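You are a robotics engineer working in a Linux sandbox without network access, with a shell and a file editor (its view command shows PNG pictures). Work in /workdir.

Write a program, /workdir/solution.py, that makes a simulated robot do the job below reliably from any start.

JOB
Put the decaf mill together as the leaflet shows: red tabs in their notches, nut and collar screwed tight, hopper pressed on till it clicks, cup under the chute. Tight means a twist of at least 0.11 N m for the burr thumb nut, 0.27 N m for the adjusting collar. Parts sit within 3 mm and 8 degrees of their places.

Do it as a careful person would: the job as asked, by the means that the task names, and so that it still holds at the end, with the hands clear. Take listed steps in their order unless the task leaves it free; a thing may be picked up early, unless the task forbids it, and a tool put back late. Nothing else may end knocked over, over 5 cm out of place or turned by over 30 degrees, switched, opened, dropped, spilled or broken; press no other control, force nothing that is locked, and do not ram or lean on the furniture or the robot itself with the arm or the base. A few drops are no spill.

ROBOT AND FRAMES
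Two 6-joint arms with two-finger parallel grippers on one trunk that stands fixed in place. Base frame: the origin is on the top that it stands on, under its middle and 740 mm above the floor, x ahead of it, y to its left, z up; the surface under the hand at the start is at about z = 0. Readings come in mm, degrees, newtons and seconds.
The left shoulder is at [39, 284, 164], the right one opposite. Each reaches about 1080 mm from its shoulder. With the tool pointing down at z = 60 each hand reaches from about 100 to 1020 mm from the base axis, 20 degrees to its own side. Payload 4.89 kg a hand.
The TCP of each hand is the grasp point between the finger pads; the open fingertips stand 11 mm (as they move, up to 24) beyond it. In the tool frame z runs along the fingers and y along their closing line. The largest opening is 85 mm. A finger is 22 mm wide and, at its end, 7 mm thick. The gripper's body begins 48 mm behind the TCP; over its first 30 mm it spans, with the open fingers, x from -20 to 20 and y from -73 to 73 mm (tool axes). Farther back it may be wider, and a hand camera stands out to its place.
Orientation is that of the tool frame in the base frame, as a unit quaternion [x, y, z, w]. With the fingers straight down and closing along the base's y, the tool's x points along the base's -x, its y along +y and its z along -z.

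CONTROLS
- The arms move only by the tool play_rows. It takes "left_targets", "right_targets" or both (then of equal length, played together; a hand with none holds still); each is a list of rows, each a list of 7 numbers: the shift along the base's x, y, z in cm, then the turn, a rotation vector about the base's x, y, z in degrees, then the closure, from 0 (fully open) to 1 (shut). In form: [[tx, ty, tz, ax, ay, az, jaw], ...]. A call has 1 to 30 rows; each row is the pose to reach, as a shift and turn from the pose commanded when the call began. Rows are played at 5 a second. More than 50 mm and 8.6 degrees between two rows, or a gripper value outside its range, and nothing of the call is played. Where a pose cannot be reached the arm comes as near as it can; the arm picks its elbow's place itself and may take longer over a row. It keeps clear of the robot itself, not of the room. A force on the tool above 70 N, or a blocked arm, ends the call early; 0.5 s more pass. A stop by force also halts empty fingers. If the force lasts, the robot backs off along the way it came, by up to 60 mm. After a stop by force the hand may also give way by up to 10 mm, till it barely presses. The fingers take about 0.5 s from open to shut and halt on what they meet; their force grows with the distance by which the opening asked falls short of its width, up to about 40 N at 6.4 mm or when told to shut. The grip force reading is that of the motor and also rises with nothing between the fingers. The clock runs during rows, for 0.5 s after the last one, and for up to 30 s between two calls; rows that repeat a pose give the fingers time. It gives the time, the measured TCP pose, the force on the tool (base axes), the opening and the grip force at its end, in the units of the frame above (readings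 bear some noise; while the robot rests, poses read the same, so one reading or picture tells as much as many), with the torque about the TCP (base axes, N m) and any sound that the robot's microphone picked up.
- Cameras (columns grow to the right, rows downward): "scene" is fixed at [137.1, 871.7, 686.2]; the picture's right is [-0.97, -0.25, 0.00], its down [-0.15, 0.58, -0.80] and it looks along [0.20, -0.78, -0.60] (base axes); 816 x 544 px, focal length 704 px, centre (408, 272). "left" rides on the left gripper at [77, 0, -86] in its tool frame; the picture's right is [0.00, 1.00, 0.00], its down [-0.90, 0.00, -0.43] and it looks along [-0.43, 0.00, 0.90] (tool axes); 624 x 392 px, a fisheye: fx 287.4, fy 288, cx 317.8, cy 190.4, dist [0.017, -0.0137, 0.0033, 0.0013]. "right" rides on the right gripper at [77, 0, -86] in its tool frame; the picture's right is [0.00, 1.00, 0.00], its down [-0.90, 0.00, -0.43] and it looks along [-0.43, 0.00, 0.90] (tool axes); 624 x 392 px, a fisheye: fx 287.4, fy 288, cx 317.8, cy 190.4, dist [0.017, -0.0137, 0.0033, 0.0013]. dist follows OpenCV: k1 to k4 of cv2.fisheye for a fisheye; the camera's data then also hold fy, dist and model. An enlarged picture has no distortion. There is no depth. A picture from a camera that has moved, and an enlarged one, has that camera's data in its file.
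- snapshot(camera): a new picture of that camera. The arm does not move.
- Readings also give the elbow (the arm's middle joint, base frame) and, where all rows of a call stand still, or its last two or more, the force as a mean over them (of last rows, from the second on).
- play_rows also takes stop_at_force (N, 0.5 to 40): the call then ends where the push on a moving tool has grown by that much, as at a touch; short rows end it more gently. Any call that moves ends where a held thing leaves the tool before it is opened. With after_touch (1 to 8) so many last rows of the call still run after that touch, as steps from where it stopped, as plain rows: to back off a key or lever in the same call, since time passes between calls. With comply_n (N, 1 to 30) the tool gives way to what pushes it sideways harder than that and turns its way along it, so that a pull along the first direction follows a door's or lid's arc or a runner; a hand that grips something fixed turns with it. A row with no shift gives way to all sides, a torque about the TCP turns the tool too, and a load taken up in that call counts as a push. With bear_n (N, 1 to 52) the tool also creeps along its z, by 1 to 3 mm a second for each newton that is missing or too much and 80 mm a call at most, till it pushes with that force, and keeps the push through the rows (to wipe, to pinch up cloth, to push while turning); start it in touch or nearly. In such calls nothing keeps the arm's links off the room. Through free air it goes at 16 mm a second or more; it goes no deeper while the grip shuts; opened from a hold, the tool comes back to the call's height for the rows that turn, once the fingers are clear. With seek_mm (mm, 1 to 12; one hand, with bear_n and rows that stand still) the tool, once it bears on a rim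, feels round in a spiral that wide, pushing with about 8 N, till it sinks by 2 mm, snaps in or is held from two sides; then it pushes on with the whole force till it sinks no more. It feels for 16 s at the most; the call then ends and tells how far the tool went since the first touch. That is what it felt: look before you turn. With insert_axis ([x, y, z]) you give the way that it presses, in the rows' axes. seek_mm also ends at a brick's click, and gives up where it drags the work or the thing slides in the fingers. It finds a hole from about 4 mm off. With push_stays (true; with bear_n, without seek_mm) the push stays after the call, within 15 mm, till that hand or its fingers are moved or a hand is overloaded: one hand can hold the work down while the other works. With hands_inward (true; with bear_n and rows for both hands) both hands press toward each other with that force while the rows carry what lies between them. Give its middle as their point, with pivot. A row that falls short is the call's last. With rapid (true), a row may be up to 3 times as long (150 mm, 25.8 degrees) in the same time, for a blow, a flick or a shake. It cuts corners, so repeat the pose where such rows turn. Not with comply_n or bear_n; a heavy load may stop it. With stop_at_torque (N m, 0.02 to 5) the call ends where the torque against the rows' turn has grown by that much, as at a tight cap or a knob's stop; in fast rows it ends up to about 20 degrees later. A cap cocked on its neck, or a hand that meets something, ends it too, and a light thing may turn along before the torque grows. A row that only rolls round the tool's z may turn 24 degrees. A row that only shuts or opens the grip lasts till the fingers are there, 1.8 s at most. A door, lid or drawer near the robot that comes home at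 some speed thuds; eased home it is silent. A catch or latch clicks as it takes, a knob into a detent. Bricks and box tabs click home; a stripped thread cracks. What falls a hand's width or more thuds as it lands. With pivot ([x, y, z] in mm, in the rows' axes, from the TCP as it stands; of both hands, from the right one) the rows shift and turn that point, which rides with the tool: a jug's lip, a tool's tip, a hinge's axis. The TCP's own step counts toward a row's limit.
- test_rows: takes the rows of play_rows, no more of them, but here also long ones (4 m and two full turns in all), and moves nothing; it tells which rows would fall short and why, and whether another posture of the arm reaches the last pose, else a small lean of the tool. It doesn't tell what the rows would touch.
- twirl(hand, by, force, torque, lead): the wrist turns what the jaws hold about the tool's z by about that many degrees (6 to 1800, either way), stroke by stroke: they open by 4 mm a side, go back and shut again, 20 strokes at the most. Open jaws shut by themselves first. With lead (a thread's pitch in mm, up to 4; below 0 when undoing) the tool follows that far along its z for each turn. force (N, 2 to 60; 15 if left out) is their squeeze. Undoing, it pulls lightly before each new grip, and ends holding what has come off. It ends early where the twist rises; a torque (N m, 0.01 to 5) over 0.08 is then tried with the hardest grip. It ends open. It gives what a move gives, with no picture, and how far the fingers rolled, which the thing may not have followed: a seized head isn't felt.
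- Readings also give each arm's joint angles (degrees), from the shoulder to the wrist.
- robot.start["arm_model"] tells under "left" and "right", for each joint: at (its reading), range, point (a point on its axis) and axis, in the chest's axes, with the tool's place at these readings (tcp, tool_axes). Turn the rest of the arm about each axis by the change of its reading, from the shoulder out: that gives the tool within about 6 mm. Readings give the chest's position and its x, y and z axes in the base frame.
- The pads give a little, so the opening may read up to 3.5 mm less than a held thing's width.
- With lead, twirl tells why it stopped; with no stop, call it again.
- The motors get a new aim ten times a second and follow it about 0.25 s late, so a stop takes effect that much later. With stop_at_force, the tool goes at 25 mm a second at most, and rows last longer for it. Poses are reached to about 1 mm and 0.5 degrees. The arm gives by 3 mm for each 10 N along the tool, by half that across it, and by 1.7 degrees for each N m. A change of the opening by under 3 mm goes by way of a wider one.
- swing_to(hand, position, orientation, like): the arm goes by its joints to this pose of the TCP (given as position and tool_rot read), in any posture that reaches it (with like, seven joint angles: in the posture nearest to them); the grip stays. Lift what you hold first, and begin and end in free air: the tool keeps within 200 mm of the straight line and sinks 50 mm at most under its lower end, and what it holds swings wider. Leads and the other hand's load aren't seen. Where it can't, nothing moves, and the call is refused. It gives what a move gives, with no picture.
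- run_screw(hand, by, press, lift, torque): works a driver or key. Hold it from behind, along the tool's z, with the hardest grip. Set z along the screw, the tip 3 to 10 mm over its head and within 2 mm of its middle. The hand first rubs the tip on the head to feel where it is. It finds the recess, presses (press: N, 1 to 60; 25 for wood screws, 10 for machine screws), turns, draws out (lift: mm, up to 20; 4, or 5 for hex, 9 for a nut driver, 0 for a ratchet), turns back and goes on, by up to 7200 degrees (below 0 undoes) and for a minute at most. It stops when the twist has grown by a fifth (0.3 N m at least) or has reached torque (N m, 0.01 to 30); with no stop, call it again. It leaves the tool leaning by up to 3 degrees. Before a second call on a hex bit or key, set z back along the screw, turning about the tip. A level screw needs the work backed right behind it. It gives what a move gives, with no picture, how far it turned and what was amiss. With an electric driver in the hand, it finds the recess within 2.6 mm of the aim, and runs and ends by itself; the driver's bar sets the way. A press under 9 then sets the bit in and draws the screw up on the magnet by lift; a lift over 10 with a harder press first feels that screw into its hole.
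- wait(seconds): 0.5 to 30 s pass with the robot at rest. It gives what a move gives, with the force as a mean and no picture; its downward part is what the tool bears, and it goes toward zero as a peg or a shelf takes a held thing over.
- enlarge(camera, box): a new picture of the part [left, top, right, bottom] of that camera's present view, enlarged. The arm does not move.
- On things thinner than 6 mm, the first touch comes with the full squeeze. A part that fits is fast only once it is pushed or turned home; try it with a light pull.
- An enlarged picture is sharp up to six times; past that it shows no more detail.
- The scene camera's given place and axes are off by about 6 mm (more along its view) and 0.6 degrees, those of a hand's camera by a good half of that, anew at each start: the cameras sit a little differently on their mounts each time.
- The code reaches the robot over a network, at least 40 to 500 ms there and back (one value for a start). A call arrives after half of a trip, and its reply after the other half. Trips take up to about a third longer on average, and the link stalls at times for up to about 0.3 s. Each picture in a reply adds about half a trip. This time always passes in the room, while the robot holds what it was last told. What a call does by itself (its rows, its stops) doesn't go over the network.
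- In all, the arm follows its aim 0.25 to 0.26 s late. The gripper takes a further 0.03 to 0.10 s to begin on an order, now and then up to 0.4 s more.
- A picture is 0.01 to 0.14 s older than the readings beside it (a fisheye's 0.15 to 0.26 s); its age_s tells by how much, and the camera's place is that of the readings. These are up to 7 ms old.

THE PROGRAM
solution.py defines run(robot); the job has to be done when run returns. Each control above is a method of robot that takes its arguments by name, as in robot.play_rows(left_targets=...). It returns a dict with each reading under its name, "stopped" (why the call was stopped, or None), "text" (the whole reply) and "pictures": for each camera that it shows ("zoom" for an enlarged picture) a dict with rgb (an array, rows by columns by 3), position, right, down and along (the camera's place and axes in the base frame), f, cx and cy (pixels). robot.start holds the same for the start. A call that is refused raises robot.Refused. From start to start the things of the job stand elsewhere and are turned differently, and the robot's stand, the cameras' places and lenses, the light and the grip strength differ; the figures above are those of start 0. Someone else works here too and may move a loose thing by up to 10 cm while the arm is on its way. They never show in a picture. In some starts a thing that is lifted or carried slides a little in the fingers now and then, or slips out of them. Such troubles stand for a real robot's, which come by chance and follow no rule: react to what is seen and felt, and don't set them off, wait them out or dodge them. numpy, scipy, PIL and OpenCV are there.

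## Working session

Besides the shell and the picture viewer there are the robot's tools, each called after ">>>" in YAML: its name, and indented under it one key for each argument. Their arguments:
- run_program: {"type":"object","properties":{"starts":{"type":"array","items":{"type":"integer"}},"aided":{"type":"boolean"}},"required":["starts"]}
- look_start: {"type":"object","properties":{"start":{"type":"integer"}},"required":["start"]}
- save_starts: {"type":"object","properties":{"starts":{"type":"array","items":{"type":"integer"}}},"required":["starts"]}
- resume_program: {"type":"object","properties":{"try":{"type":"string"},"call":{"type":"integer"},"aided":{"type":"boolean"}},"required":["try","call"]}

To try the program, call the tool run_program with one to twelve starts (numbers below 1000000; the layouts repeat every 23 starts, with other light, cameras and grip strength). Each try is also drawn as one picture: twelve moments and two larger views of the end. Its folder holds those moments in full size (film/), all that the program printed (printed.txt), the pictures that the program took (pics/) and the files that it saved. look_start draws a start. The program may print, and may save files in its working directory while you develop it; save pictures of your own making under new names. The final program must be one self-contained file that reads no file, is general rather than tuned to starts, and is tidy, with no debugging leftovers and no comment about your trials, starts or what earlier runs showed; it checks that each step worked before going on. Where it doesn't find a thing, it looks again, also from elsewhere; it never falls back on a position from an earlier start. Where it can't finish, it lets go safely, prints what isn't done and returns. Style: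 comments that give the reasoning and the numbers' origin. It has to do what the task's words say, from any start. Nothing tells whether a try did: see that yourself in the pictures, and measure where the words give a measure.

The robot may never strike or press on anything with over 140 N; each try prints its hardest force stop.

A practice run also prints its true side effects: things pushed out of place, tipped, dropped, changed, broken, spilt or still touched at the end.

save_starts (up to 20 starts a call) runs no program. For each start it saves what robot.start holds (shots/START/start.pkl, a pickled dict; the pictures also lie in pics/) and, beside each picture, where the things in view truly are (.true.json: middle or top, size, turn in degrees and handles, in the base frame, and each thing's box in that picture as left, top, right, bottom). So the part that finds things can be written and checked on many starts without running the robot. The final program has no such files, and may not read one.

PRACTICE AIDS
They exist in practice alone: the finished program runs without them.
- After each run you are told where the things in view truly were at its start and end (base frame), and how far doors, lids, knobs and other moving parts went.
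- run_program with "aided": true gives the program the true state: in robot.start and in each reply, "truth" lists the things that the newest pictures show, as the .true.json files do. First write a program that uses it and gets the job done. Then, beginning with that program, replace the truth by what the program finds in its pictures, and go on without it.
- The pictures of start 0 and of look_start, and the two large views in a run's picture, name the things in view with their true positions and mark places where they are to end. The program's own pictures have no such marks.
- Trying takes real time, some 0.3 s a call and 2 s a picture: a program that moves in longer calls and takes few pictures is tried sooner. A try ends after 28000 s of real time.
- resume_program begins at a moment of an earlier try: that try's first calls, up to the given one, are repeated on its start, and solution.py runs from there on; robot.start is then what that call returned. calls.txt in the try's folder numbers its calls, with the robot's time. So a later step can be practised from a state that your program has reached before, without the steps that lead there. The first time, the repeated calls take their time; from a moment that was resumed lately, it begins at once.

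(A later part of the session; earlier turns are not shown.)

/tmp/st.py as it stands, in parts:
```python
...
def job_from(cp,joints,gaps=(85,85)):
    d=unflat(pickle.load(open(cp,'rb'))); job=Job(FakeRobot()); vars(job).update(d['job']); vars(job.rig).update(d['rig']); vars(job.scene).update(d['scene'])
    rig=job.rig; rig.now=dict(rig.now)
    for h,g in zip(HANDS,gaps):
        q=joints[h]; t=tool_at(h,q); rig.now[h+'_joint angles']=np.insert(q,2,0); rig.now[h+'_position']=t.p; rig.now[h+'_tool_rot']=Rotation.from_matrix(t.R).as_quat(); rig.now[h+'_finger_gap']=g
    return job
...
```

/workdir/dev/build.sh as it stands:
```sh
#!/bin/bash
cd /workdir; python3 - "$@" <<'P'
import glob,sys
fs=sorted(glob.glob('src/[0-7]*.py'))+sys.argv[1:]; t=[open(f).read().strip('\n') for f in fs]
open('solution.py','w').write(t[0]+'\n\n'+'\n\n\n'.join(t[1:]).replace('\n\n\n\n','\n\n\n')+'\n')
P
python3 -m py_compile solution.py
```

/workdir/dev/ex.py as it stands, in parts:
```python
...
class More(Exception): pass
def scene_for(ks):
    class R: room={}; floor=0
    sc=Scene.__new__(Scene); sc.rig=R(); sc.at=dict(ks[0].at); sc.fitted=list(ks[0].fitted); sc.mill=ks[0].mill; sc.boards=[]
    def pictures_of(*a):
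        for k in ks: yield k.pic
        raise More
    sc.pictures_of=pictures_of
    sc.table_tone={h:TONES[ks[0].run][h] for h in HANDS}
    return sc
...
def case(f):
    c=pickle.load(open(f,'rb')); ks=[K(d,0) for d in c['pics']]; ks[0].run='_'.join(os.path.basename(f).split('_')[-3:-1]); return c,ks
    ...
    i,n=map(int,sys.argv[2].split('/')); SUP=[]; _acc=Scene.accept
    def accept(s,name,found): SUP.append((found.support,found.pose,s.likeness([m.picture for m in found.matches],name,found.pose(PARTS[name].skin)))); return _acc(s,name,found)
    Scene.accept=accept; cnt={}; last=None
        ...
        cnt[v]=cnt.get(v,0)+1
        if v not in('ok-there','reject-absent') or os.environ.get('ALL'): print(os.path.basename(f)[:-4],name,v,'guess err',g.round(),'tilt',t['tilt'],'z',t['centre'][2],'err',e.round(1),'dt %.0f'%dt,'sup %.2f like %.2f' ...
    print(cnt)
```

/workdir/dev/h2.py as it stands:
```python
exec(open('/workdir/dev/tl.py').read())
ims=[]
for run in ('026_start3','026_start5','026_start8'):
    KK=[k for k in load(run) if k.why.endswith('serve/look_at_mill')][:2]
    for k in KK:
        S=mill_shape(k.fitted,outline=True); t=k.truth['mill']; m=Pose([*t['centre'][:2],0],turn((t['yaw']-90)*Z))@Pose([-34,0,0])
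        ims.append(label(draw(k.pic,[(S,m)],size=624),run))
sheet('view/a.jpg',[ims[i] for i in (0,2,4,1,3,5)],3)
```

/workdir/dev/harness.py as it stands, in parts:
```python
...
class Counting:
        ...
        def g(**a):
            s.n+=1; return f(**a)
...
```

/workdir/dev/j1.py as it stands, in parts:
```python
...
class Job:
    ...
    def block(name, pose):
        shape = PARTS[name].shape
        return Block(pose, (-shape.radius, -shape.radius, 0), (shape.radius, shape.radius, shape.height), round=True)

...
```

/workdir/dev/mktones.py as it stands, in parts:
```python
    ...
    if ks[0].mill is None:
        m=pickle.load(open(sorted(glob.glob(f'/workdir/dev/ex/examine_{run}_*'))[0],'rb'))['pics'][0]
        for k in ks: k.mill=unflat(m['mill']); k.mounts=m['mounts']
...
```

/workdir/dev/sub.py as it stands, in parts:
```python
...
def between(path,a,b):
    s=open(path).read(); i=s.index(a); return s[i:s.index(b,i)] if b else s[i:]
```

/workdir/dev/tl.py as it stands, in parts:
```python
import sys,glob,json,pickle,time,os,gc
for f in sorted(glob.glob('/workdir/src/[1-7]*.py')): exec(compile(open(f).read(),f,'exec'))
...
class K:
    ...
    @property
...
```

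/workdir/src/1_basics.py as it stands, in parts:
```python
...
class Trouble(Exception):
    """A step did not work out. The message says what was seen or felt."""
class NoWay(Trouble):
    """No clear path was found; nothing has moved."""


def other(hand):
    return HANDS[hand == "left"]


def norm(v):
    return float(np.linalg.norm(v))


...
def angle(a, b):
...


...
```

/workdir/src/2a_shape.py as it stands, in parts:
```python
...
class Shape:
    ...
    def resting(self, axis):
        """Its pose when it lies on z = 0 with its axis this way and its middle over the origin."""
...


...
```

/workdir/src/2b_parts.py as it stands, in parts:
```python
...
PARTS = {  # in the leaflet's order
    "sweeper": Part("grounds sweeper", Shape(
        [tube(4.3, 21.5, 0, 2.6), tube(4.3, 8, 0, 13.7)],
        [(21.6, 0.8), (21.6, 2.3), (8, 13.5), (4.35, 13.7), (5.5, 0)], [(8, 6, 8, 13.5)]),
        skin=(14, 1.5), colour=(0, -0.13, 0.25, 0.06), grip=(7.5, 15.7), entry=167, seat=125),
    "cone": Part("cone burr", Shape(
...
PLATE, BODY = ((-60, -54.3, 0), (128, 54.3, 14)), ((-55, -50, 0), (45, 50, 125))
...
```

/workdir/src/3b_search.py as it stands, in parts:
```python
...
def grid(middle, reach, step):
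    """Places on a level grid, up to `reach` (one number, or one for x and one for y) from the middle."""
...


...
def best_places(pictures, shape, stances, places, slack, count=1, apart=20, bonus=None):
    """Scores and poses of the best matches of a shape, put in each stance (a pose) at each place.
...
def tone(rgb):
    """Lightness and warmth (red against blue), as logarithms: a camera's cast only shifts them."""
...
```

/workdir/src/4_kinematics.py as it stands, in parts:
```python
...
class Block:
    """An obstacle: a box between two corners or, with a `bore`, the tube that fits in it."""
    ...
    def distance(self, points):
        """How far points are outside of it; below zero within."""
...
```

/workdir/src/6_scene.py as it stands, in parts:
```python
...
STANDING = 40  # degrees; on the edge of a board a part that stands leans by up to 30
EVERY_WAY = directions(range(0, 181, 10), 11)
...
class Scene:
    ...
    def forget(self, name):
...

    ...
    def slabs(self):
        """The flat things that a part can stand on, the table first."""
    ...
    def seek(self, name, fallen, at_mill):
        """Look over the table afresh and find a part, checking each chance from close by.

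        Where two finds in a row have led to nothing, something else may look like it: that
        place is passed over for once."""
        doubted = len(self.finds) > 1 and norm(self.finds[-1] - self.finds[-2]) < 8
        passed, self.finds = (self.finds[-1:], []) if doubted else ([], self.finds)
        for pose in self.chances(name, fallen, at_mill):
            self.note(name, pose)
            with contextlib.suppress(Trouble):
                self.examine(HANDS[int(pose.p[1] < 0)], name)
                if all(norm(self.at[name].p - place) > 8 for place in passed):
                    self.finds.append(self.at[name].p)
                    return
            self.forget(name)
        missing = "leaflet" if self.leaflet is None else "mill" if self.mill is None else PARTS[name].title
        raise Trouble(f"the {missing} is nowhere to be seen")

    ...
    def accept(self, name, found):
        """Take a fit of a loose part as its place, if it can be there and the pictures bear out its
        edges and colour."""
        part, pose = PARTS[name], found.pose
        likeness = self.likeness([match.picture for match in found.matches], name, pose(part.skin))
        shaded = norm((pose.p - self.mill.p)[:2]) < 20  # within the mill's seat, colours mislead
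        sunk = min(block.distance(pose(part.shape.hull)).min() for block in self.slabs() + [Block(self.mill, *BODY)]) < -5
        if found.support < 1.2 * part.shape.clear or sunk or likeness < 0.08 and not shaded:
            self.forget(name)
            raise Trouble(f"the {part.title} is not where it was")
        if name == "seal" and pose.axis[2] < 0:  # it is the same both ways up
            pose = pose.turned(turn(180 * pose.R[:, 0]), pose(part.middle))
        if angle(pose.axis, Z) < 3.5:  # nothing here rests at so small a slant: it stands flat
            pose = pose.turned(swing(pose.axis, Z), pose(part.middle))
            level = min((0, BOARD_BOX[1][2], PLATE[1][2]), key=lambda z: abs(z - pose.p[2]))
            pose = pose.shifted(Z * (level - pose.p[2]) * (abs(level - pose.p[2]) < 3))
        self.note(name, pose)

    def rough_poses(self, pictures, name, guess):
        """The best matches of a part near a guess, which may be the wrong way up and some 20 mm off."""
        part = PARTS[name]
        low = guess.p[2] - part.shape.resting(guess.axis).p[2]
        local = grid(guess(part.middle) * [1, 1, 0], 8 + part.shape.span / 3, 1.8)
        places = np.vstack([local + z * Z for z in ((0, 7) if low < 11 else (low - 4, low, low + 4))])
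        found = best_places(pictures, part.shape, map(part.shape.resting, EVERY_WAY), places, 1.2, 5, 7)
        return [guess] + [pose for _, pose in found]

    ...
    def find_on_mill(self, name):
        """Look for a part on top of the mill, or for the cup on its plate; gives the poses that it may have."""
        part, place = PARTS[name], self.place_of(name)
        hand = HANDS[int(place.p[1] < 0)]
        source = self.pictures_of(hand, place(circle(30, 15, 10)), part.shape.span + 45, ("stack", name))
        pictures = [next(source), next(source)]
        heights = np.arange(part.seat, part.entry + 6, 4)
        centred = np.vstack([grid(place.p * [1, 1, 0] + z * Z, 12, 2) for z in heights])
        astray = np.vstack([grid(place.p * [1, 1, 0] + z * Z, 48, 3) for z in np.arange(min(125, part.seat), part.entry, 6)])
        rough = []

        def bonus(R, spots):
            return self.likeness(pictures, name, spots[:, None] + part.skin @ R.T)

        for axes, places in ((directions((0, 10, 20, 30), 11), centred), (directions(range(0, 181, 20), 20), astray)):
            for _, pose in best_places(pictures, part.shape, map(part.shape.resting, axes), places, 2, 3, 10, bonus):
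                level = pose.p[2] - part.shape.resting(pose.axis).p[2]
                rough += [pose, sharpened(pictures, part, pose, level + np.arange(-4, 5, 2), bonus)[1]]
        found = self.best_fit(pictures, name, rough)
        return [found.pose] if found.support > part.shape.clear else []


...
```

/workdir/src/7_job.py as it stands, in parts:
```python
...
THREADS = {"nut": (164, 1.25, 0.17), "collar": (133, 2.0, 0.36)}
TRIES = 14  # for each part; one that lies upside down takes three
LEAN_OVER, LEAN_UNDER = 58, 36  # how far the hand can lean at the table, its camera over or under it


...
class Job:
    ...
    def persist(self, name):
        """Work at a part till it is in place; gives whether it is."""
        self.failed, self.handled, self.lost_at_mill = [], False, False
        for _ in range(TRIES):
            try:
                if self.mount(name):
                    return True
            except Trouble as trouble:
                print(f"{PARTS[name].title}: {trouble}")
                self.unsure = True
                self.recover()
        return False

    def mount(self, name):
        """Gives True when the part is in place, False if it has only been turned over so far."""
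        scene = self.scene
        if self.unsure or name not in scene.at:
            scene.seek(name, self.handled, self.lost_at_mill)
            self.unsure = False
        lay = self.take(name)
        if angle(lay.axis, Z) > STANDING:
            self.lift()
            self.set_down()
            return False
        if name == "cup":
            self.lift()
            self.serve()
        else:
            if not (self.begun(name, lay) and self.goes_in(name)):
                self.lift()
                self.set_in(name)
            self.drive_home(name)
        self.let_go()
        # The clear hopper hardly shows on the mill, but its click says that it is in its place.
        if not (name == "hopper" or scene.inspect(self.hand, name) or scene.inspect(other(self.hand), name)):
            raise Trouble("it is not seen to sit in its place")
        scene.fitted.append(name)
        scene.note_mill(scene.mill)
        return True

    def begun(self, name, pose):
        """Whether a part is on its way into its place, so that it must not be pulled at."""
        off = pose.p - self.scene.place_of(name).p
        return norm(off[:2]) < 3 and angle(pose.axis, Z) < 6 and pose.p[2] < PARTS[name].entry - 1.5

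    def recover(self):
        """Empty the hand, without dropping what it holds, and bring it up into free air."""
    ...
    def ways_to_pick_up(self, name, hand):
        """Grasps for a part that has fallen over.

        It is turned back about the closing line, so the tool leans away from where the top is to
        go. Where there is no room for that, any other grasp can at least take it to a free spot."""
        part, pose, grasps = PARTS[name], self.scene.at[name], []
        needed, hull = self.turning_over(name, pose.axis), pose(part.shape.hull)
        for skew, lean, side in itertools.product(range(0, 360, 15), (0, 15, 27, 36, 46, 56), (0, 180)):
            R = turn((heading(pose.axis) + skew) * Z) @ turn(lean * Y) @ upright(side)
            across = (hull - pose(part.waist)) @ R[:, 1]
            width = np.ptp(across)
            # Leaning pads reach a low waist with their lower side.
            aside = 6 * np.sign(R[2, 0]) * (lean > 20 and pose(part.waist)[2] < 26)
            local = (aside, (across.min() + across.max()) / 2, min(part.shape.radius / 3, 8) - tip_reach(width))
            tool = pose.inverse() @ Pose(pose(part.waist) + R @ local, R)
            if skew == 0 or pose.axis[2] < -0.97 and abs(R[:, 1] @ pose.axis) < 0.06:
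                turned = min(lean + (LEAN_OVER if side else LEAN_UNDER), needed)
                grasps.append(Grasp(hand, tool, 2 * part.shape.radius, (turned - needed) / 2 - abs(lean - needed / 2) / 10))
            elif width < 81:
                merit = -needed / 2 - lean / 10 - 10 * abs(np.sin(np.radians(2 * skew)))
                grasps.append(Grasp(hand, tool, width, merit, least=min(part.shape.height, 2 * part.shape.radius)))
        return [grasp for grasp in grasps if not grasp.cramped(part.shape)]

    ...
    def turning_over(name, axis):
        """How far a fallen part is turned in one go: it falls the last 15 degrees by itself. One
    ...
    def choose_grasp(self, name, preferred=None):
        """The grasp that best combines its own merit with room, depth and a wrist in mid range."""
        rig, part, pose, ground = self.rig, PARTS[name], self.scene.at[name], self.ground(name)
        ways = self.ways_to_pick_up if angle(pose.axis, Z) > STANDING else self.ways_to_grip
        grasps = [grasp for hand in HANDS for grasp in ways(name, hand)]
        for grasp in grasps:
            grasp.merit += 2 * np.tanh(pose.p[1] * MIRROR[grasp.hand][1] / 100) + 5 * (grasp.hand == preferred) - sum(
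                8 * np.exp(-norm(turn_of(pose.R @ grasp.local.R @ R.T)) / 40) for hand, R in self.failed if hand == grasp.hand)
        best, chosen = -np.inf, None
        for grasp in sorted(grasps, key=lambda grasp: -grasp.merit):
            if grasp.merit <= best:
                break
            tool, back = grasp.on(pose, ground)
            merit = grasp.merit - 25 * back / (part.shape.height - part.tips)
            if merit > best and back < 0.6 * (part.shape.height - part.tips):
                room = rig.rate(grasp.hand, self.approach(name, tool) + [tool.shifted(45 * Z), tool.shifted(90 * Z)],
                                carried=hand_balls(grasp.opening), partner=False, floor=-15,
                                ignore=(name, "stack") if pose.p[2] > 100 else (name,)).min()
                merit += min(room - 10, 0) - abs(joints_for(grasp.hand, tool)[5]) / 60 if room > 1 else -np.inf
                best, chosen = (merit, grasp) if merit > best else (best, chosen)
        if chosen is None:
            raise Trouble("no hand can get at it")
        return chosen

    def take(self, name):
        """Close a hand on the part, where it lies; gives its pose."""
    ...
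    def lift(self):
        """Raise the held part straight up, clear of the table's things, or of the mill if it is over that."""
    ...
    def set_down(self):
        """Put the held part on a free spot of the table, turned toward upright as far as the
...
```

View /workdir/view/a.png

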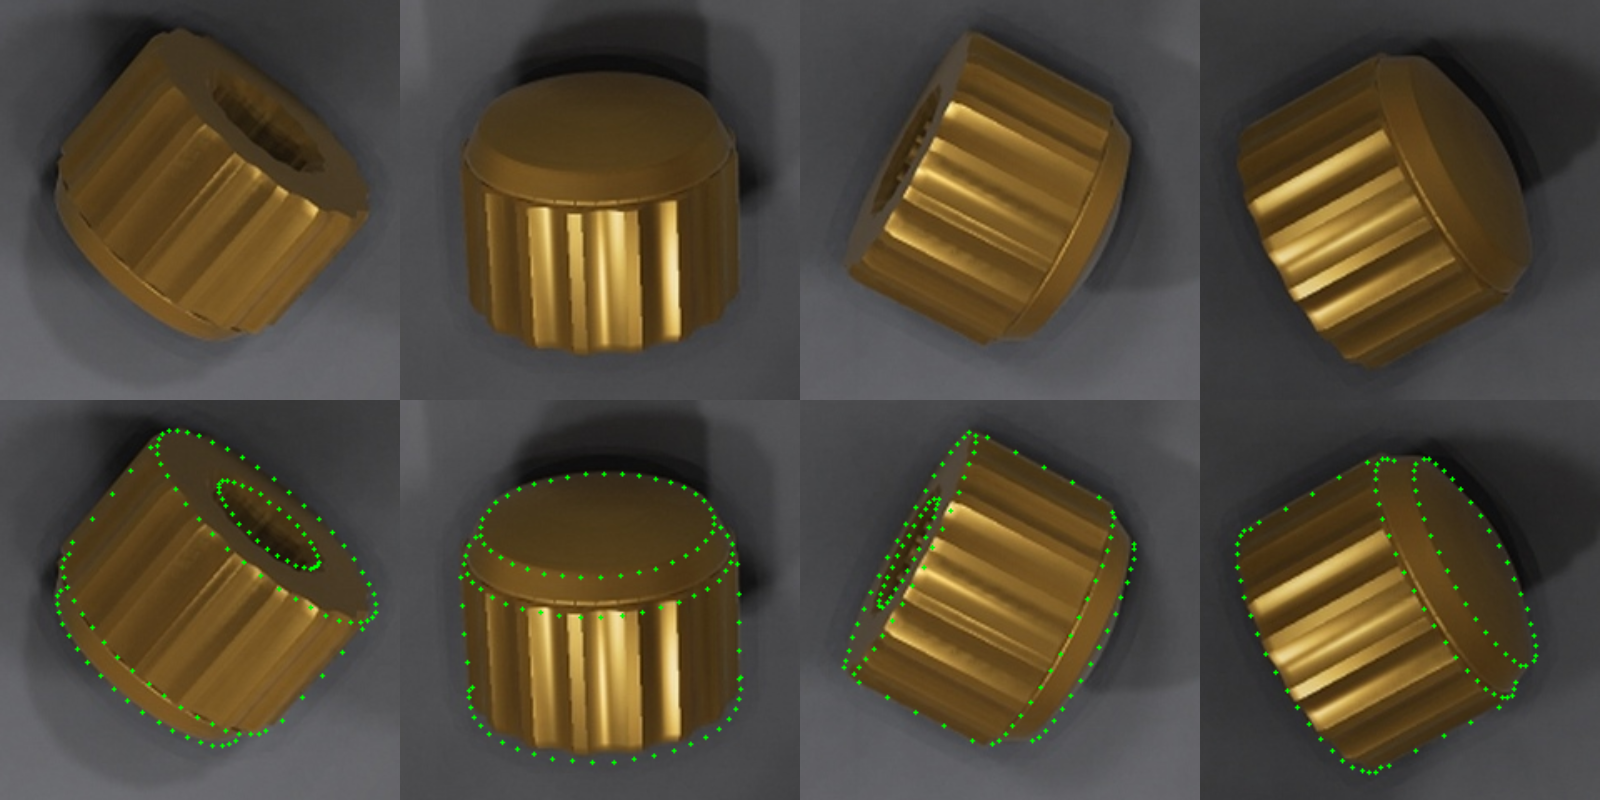

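```bash
cd /workdir; cat > /tmp/n2.py <<'E'
exec(open('/workdir/dev/ex.py').read().split("if __name__")[0])
c,ks=case('/workdir/dev/ex/examine_031_start98_1178.pkl'); true=ks[0].at['nut']; part=PARTS['nut']
for n in (323,479,635,811,846):
  c,ks=case(f'/workdir/dev/ex/examine_031_start98_{n}.pkl'); sc=scene_for(ks); pics=[k.pic for k in ks]; g=sc.at['nut']
  low=g.p[2]-part.shape.resting(g.axis).p[2]; out=[]
  for m in (2,3):
   for step,slack,apart in ((1.8,1.2,7),(1.8,1.2,14),(1.2,0.8,7),(1.0,0.6,7),(1.8,.8,7)):
    local=grid(g(part.middle)*[1,1,0],8+part.shape.span/3,step); places=np.vstack([local+z*Z for z in (0,7)]); t=time.time()
    f=best_places(pics[:m],part.shape,map(part.shape.resting,EVERY_WAY),places,slack,40,apart)
    r=next((k for k,(s,p) in enumerate(f) if angle(p.axis,true.axis)<14 or angle(p.axis,true.axis)>166),None)
    out.append(f'{r}({f[0][0]:.2f}/{f[r][0] if r is not None else 0:.2f} {time.time()-t:.1f}s)')
  print(n,round(low,1),*out)
E
python3 /tmp/n2.py; cat /tmp/o0 /tmp/o1 | grep -v " nut " | grep -v "ok-there \|reject-absent" | sed -E 's/examine_//; s/ +/ /g; s/guess err//' | sort -k3,3 -k1,1 | cut -c1-150
```

```text
323 8.0 18(0.59/0.49 0.5s) 9(0.59/0.49 0.4s) 4(0.59/0.54 0.6s) 1(0.56/0.56 0.7s) 3(0.59/0.54 0.4s) 17(0.62/0.51 0.6s) 7(0.62/0.51 0.5s) 6(0.62/0.56 0.8s) 1(0.59/0.59 0.9s) 4(0.60/0.56 0.5s)
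479 8.0 20(0.59/0.48 0.5s) 9(0.59/0.48 0.4s) 7(0.59/0.52 0.5s) 1(0.57/0.54 0.6s) 6(0.57/0.52 0.4s) 21(0.64/0.50 0.6s) 8(0.64/0.50 0.5s) 9(0.63/0.54 0.7s) 3(0.60/0.56 0.9s) 9(0.60/0.54 0.5s)
635 8.0 None(0.64/0.00 0.5s) 20(0.64/0.39 0.4s) 30(0.61/0.45 0.5s) 7(0.58/0.51 0.6s) 27(0.61/0.45 0.4s) None(0.66/0.00 0.6s) 16(0.66/0.40 0.5s) 26(0.64/0.46 0.7s) 7(0.60/0.53 0.9s) 27(0.61/0.46 0.5s)
811 8.0 None(0.64/0.00 0.5s) 20(0.64/0.39 0.4s) 36(0.61/0.44 0.5s) 8(0.58/0.51 0.7s) 32(0.61/0.44 0.4s) None(0.66/0.00 0.6s) 19(0.66/0.40 0.5s) 30(0.64/0.46 0.8s) 8(0.60/0.52 1.0s) 29(0.62/0.46 0.6s)
846 8.0 17(0.59/0.49 0.5s) 8(0.59/0.49 0.4s) 5(0.59/0.53 0.6s) 1(0.56/0.56 0.7s) 5(0.59/0.53 0.4s) 21(0.63/0.50 0.6s) 10(0.63/0.50 0.6s) 7(0.63/0.54 0.8s) 1(0.60/0.58 0.9s) 6(0.61/0.56 0.6s)
030_start69_665 sweeper more-absent  [ 234. 130. -140.] tilt 55 z 158.0 err [0. 0. 0.] dt 0 1.1s
030_start71_245 hopper more-absent  [-103. -78. 3.] tilt 69 z 37.0 err [0. 0. 0.] dt 0 2.1s
030_start80_116 hopper more-absent  [-99. 4. 4.] tilt 70 z 36.0 err [0. 0. 0.] dt 0 2.5s
030_start80_122 hopper more-absent  [-71. 112. 5.] tilt 70 z 36.0 err [0. 0. 0.] dt 0 4.0s
030_start82_286 hopper more-absent  [-220. 775. 8.] tilt 69 z 37.0 err [0. 0. 0.] dt 0 2.7s
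030_start82_329 hopper more-absent  [-110. 259. -1.] tilt 69 z 37.0 err [0. 0. 0.] dt 0 3.3s
031_start92_564 hopper more-absent  [ 60. 106. 187.] tilt 70 z 44.0 err [0. 0. 0.] dt 0 3.3s
031_start92_784 hopper more-absent  [68. 67. 6.] tilt 70 z 44.0 err [0. 0. 0.] dt 0 3.7s
031_start92_922 hopper more-absent  [ 66. 161. 5.] tilt 70 z 44.0 err [0. 0. 0.] dt 0 1.7s
030_start80_135 hopper ok-absent  [ 30. -19. 13.] tilt 70 z 36.0 err [ 0.1 -0.4 -0.5] dt 0 sup 0.37 like 0.44 3.4s
030_start80_162 hopper ok-absent  [ 25. -48. -1.] tilt 69 z 37.0 err [ 0.2 0.3 -0.1] dt 0 sup 0.53 like 0.32 3.7s
030_start78_477 hopper ok-absent-WRONG  [34. 52. -0.] tilt 180 z 44.0 err [46.2 97.2 38.9] dt -40 sup 0.27 like 0.09 3.0s
031_start92_977 hopper ok-absent-WRONG  [-276. -173. 8.] tilt 70 z 44.0 err [-328.6 -179. 29.4] dt 59 sup 0.40 like 0.11 1.5s
031_start104_190 sweeper ok-there-WRONG  [ 2. -20. 15.] tilt 180 z 7.0 err [ 0.1 -0.6 -0.5] dt -8 sup 0.47 like 0.48 6.6s
031_start104_258 sweeper reject-there  [ -1. -28. 15.] tilt 180 z 7.0 err [ 2. -1.6 11.4] dt -71 sup 0.24 like 0.46 1.5s
031_start104_318 sweeper reject-there  [-13. 23. 15.] tilt 180 z 7.0 err [-5.3 7.7 20. ] dt -69 sup 0.27 like 0.37 1.5s
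031_start104_461 sweeper reject-there  [ 3. -30. 15.] tilt 180 z 7.0 err [ 2.4 -26.4 12.7] dt -75 sup 0.17 like 0.11 1.6s
```

```bash
cd /workdir; cat /tmp/o0 /tmp/o1 | grep -E "there" | grep -E " z 1[0-9][0-9]" | sed -E 's/examine_//; s/ +/ /g; s/guess err//' | cut -c1-150; echo; cat /tmp/o0 /tmp/o1 | grep "hopper ok-there" | sed -E 's/.*sup/sup/' | awk '{print $4,$2}' | sort -n | head -12 | tr '\n' ';'; echo; cat /tmp/o0 /tmp/o1 | grep "sweeper ok-there" | sed -E 's/.*sup/sup/' | awk '{print $2,$4}' | sort -n | head -12 | tr '\n' ';'; ls dev/ex | grep find_on_mill_031 | head -50 | tr '\n' ' '
```

```text
030_start69_678 sweeper ok-there  [-1. -0. 4.] tilt 55 z 158.0 err [-0.2 0.3 0. ] dt -1 sup 0.62 like 0.15 1.4s
030_start71_364 nut ok-there  [ 0. -0. 1.] tilt 0 z 132.0 err [ 0.1 -0.1 0.6] dt 0 sup 0.75 like 0.26 1.2s
030_start73_103 hopper ok-there  [-0. 0. -0.] tilt 21 z 170.0 err [-0. 0.3 -0.6] dt 0 sup 0.49 like 0.38 3.1s
030_start73_97 hopper ok-there  [-0. 0. 0.] tilt 21 z 170.0 err [-0.2 0.2 -0.1] dt 0 sup 0.47 like 0.34 4.2s
030_start74_178 sweeper ok-there  [ 0. -0. -1.] tilt 29 z 141.0 err [ 0.3 -0.2 -1. ] dt -1 sup 0.78 like 0.25 1.4s
030_start80_421 sweeper ok-there  [-0. -0. -1.] tilt 112 z 143.0 err [ 0.2 -0.4 -1. ] dt 1 sup 0.61 like 0.14 2.9s
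030_start87_364 sweeper ok-there  [-0. -0. -0.] tilt 27 z 169.0 err [-0.1 -0.5 -0. ] dt -1 sup 0.71 like 0.18 2.5s
030_start89_233 hopper ok-there  [-1. -0. 0.] tilt 22 z 170.0 err [-0.3 -0.2 -1.2] dt -0 sup 0.40 like 0.35 3.7s
030_start89_371 nut ok-there  [ 0. -0. 1.] tilt 0 z 132.0 err [ 0.3 -0.4 0.8] dt 1 sup 0.73 like 0.35 1.9s
031_start104_691 nut ok-there  [0. 0. 1.] tilt 0 z 132.0 err [ 0.3 -0. -0.6] dt 1 sup 0.72 like 0.35 1.9s
031_start109_259 nut ok-there  [ 1. -0. -1.] tilt 0 z 132.0 err [ 0.8 -0.1 0.4] dt 1 sup 0.71 like 0.33 1.0s
030_start69_685 sweeper ok-there  [-0. 0. 0.] tilt 55 z 158.0 err [-0.2 0.1 0. ] dt -1 sup 0.58 like 0.13 1.2s
030_start71_358 nut ok-there  [ 0. -0. 1.] tilt 0 z 132.0 err [ 0.1 -0.2 0.9] dt 1 sup 0.73 like 0.30 1.2s
030_start74_184 sweeper ok-there  [ 0. -0. -1.] tilt 29 z 141.0 err [ 0.3 -0.1 0.2] dt -0 sup 0.82 like 0.34 3.1s
030_start80_427 sweeper ok-there  [ 0. -0. -1.] tilt 112 z 143.0 err [ 0.3 -0.4 -0.7] dt 0 sup 0.62 like 0.15 3.0s
030_start87_358 sweeper ok-there  [ 0. 0. -0.] tilt 27 z 169.0 err [-0.2 -0.3 -0.5] dt -0 sup 0.69 like 0.16 3.4s
030_start89_226 hopper ok-there  [-0. -0. -2.] tilt 22 z 170.0 err [-0.6 -0.3 0.4] dt -0 sup 0.49 like 0.34 6.0s
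030_start89_364 nut ok-there  [1. 0. 1.] tilt 0 z 132.0 err [ 0.4 -0.3 1.2] dt 2 sup 0.71 like 0.35 1.9s
031_start104_683 nut ok-there  [ 0. -0. -1.] tilt 0 z 132.0 err [0.1 0. 0.5] dt 0 sup 0.74 like 0.38 1.5s
031_start109_266 nut ok-there  [ 1. -0. 0.] tilt 0 z 132.0 err [ 0.6 -0.2 -0.4] dt 0 sup 0.72 like 0.38 1.1s

0.19 0.58;0.27 0.51;0.28 0.46;0.28 0.48;0.30 0.45;0.30 0.46;0.30 0.47;0.30 0.57;0.31 0.40;0.31 0.47;0.31 0.49;0.31 0.49;
0.47 0.48;0.51 0.49;0.52 0.42;0.58 0.13;0.61 0.14;0.61 0.43;0.61 0.46;0.62 0.15;0.62 0.15;0.62 0.48;0.63 0.44;0.63 0.44;find_on_mill_031_start102_1080.pkl find_on_mill_031_start102_1115.pkl find_on_mill_031_start102_1163.pkl find_on_mill_031_start102_894.pkl find_on_mill_031_start104_677.pkl find_on_mill_031_start109_252.pkl find_on_mill_031_start109_530.pkl find_on_mill_031_start114_200.pkl find_on_mill_031_start92_128.pkl find_on_mill_031_start92_557.pkl find_on_mill_031_start92_616.pkl find_on_mill_031_start92_653.pkl find_on_mill_031_start92_745.pkl find_on_mill_031_start92_794.pkl find_on_mill_031_start92_837.pkl find_on_mill_031_start92_928.pkl find_on_mill_031_start93_222.pkl find_on_mill_031_start93_708.pkl find_on_mill_031_start98_1009.pkl find_on_mill_031_start98_1030.pkl find_on_mill_031_start98_1078.pkl find_on_mill_031_start98_1127.pkl find_on_mill_031_start98_1229.pkl find_on_mill_031_start98_1338.pkl find_on_mill_031_start98_336.pkl find_on_mill_031_start98_385.pkl find_on_mill_031_start98_436.pkl find_on_mill_031_start98_451.pkl find_on_mill_031_start98_492.pkl find_on_mill_031_start98_541.pkl find_on_mill_031_start98_592.pkl find_on_mill_031_start98_659.pkl find_on_mill_031_start98_707.pkl find_on_mill_031_start98_758.pkl find_on_mill_031_start98_779.pkl find_on_mill_031_start98_824.pkl find_on_mill_031_start98_859.pkl find_on_mill_031_start98_912.pkl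 find_on_mill_031_start98_963.pkl 
```

```bash
cd /workdir; cat > /tmp/e3.py <<'E'
import sys; sys.path.insert(0,'dev'); from sub import *
sub('src/1_basics.py',
('''    """No clear path was found; nothing has moved."""
''','''    """No clear path was found; nothing has moved."""


class Crowded(Trouble):
    """There is no room for a hand round a part."""


class Unseen(Trouble):
    """A search from all sides has not found a thing."""
'''))
sub('src/6_scene.py',
('raise Trouble(f"the {missing} is nowhere to be seen")','raise Unseen(f"the {missing} is nowhere to be seen")'),
(between('src/6_scene.py',"    def accept(","        if name == \"seal\" and"),'''    def believable(self, name, found):
        """Whether a fit has the part's colour, and rests on something without being sunk into it."""
        part, pose = PARTS[name], found.pose
        hull = pose(part.shape.hull)
        ground = min(block.distance(hull).min() for block in self.slabs() + [Block(self.mill, *BODY)])
        rest = min(block.distance(hull).min() for thing, blocks in self.rig.room.items() if thing != name for block in blocks)
        likeness = self.likeness([match.picture for match in found.matches], name, pose(part.skin))
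        shaded = norm((pose.p - self.mill.p)[:2]) < 20 and part.tone[1] < 0  # within the mill's seat, greys mislead
        # The fainter a part's edges are, the more its colour has to tell.
        return ground > -5 and min(ground, rest) < 11 and (shaded or likeness * part.shape.clear > 0.028)

    def accept(self, name, found):
        """Take a fit of a loose part as its place, if the pictures bear it out."""
        part, pose = PARTS[name], found.pose
        if found.support < 1.2 * part.shape.clear or not self.believable(name, found):
            self.forget(name)
            raise Trouble(f"the {part.title} is not where it was")
'''),
("""        local = grid(guess(part.middle) * [1, 1, 0], 8 + part.shape.span / 3, 1.8)
""","""        slack = min(part.shape.span / 20, 1.2)  # blurred more, a small part's edges drown in its glints
        local = grid(guess(part.middle) * [1, 1, 0], 8 + part.shape.span / 3, 1.5 * slack)
"""),
("EVERY_WAY), places, 1.2, 5, 7)","EVERY_WAY), places, slack, 6 * len(pictures) - 6, 7)"),
("return [found.pose] if found.support > part.shape.clear else []","return [found.pose] if found.support > part.shape.clear and self.believable(name, found) else []"))
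sub('src/7_job.py',
("""            # Leaning pads reach a low waist with their lower side.
            aside = 6 * np.sign(R[2, 0]) * (lean > 20 and pose(part.waist)[2] < 26)
""","""            # Leaning pads reach a part that lies flat with their lower side.
            aside = 6 * np.sign(R[2, 0]) * (lean > 20 and pose(part.waist - pose.p @ pose.R)[2] - (hull[:, 2].min() - pose.p[2]) < 0.7 * part.shape.radius)
""".replace("pose(part.waist - pose.p @ pose.R)[2] - (hull[:, 2].min() - pose.p[2]) < 0.7 * part.shape.radius","flat")),
("""        needed, hull = self.turning_over(name, pose.axis), pose(part.shape.hull)
""","""        needed, hull = self.turning_over(name, pose.axis), pose(part.shape.hull)
        flat = pose(part.waist)[2] - hull[:, 2].min() < 0.7 * part.shape.radius
"""),
("(turned - needed) / 2 - abs","turned - needed - abs"),
("merit = -needed / 2 - lean","merit = -needed - lean"),
('raise Trouble("no hand can get at it")','raise Crowded("no hand can get at it")'),
(between('src/7_job.py',"        self.failed, self.handled, self.lost_at_mill = [], False, False","        if angle(lay.axis, Z) > STANDING"),
'''        self.failed, self.handled, self.lost_at_mill = [], False, False
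        searches = 0
        for _ in range(TRIES):
            try:
                if self.mount(name):
                    return True
            except Trouble as trouble:
                print(f"{PARTS[name].title}: {trouble}")
                self.unsure = True
                self.recover()
                searches += isinstance(trouble, Unseen)
                if searches == SEARCHES:
                    break
        return False

    def mount(self, name):
        """Gives True when the part is in place, False if it has only been freed or turned over so far."""
        scene = self.scene
        if self.unsure or name not in scene.at:
            scene.seek(name, self.handled, self.lost_at_mill)
            self.unsure = False
        try:
            lay = self.take(name)
        except Crowded:
            self.move_neighbour(name)
            return False
'''),
('''    def begun(self, name, pose):''','''    def move_neighbour(self, name):
        """Take away the loose part that is nearest to one that no hand can get at."""
        at = self.scene.at
        hull = at[name](PARTS[name].shape.hull)
        gap, nearest = min(((self.rig.room[near][0].distance(hull).min(), near) for near in at if near != name),
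                           default=(np.inf, None))
        if gap > 35:  # a finger and its links need no more
            raise Trouble("no hand can get at it")
        self.take(nearest)
        self.lift()
        self.set_down()

    def begun(self, name, pose):'''),
("""TRIES = 14  # for each part; one that lies upside down takes three
""","""TRIES = 14  # for each part; one that lies upside down takes three
SEARCHES = 3  # a part that so many whole searches do not find is given up
"""))
E
python3 /tmp/e3.py; sed -i "s/sc.boards=\[\]$/sc.boards=[]; sc.rig.room={}; sc.note_mill(sc.mill)/" dev/ex.py; grep -n "note_mill" dev/ex.py; sed -i '/^# trail/,$d' /tmp/h2.py; python3 /tmp/h2.py; time dev/par.sh dev/ex.py 'examine_03[01]*' > /tmp/ex2.txt; sed -E 's/examine_//; s/ +/ /g; s/guess err//' /tmp/ex2.txt | grep -v more-absent | cut -c1-150
```

```text
7:    sc=Scene.__new__(Scene); sc.rig=R(); sc.at=dict(ks[0].at); sc.fitted=list(ks[0].fitted); sc.mill=ks[0].mill; sc.boards=[]; sc.rig.room={}; sc.note_mill(sc.mill)
hopper no hand can get at it 0.2s
cup right merit 6.3 width 53 least 53 back 0.0 lean 18 closing vs axis 90 1.2s
hopper right merit 1.4 width 80 least 80 back 0.0 lean 27 closing vs axis 90 0.0s
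sweeper right merit -7.2 width 43 least 43 back 0.0 lean 46 closing vs axis 91 0.2s
sweeper right merit -7.1 width 43 least 43 back 0.0 lean 46 closing vs axis 91 0.3s
sweeper right merit -57.8 width 43 least 43 back 2.5 lean 0 closing vs axis 90 0.1s
90 nut right merit -2.3 width 19 least 19 back 6.5 lean 15 closing vs axis 90 0.1s
179 nut left merit -3.2 width 19 least 19 back 0.5 lean 27 closing vs axis 89 0.3s
90 cone right merit -2.3 width 30 least 30 back 2.5 lean 15 closing vs axis 90 0.1s
179 cone right merit 1.3 width 30 least 30 back 0.0 lean 46 closing vs axis 89 0.2s
90 collar right merit 1.8 width 60 least 60 back 0.0 lean 36 closing vs axis 90 0.1s
179 collar right merit -18.1 width 60 least 60 back 2.0 lean 36 closing vs axis 91 0.2s
90 lid right merit 1.8 width 82 least 82 back 0.0 lean 36 closing vs axis 90 0.1s
179 lid right merit -7.1 width 82 least 82 back 0.0 lean 46 closing vs axis 91 0.4s
90 ring right merit 1.7 width 55 least 55 back 0.0 lean 36 closing vs axis 90 0.1s
179 ring right merit 1.5 width 55 least 55 back 0.0 lean 36 closing vs axis 91 0.2s
90 cup right merit 1.7 width 54 least 54 back 0.0 lean 36 closing vs axis 90 0.1s
179 cup right merit 1.5 width 54 least 54 back 0.0 lean 36 closing vs axis 91 0.2s
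030_start80_135 hopper ok-absent  [ 30. -19. 13.] tilt 70 z 36.0 err [ 0.1 -0.4 -0.5] dt 0 sup 0.37 like 0.44 3.1s
030_start80_278 cone reject-there  [-7. 24. 22.] tilt 0 z 9.0 err [-2.4 19.5 17.9] dt 81 sup 0.30 like 0.32 1.9s
030_start82_671 collar ok-absent-WRONG  [-547. 243. 1.] tilt 91 z 30.0 err [-568.2 240.4 -1.4] dt -4 sup 0.49 like 0.15 1.5s
031_start104_318 sweeper more-there  [-13. 23. 15.] tilt 180 z 7.0 err [0. 0. 0.] dt 0 1.1s
031_start104_461 sweeper reject-there  [ 3. -30. 15.] tilt 180 z 7.0 err [ 2.6 -3. 10.9] dt -69 sup 0.23 like 0.46 1.1s
031_start114_539 lid ok-there-WRONG  [ 1. 1. -1.] tilt 0 z 22.0 err [-0.1 0. -2.5] dt 0 sup 0.66 like 0.47 1.3s
030_start80_162 hopper ok-absent  [ 25. -48. -1.] tilt 69 z 37.0 err [ 0.2 0.3 -0.1] dt 0 sup 0.53 like 0.32 2.0s
030_start82_406 lid ok-there-WRONG  [ 0. 1. -1.] tilt 0 z 22.0 err [-0.3 -0.2 -2.7] dt 0 sup 0.73 like 0.43 1.8s
031_start104_258 sweeper reject-there  [ -1. -28. 15.] tilt 180 z 7.0 err [ 2.3 -2.6 11.8] dt -69 sup 0.23 like 0.44 1.1s
031_start104_377 sweeper more-there  [-23. -6. 15.] tilt 180 z 7.0 err [0. 0. 0.] dt 0 2.9s
real	9m17.642s
user	18m5.504s
sys	0m6.895s
```

```bash
cd /workdir; dev/build.sh; python3 -m pyflakes solution.py 2>&1 | head; wc solution.py; awk 'length>130' solution.py | wc -l; head -14 solution.py
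cp /tmp/st.py dev/st.py; cp -r src /tmp/src_032
```

```text
python3.13: No module named pyflakes
  2070  14807 114300 solution.py
2
"""Puts the decaf mill together in the leaflet's order: grounds sweeper, cone burr, thumb nut, ring
burr, collar, seal, hopper, lid and cup.

The hand cameras find all things by their edges. Those are known, so two pictures place a part
to half a millimetre, once the cameras' mounts have been measured on the mill itself. The rest
is by touch and ear: how deep a part sinks, the twist of a thread, the hopper's click.

Lengths are in mm, angles in degrees, forces in newtons.
"""

import contextlib
import itertools
import re
```

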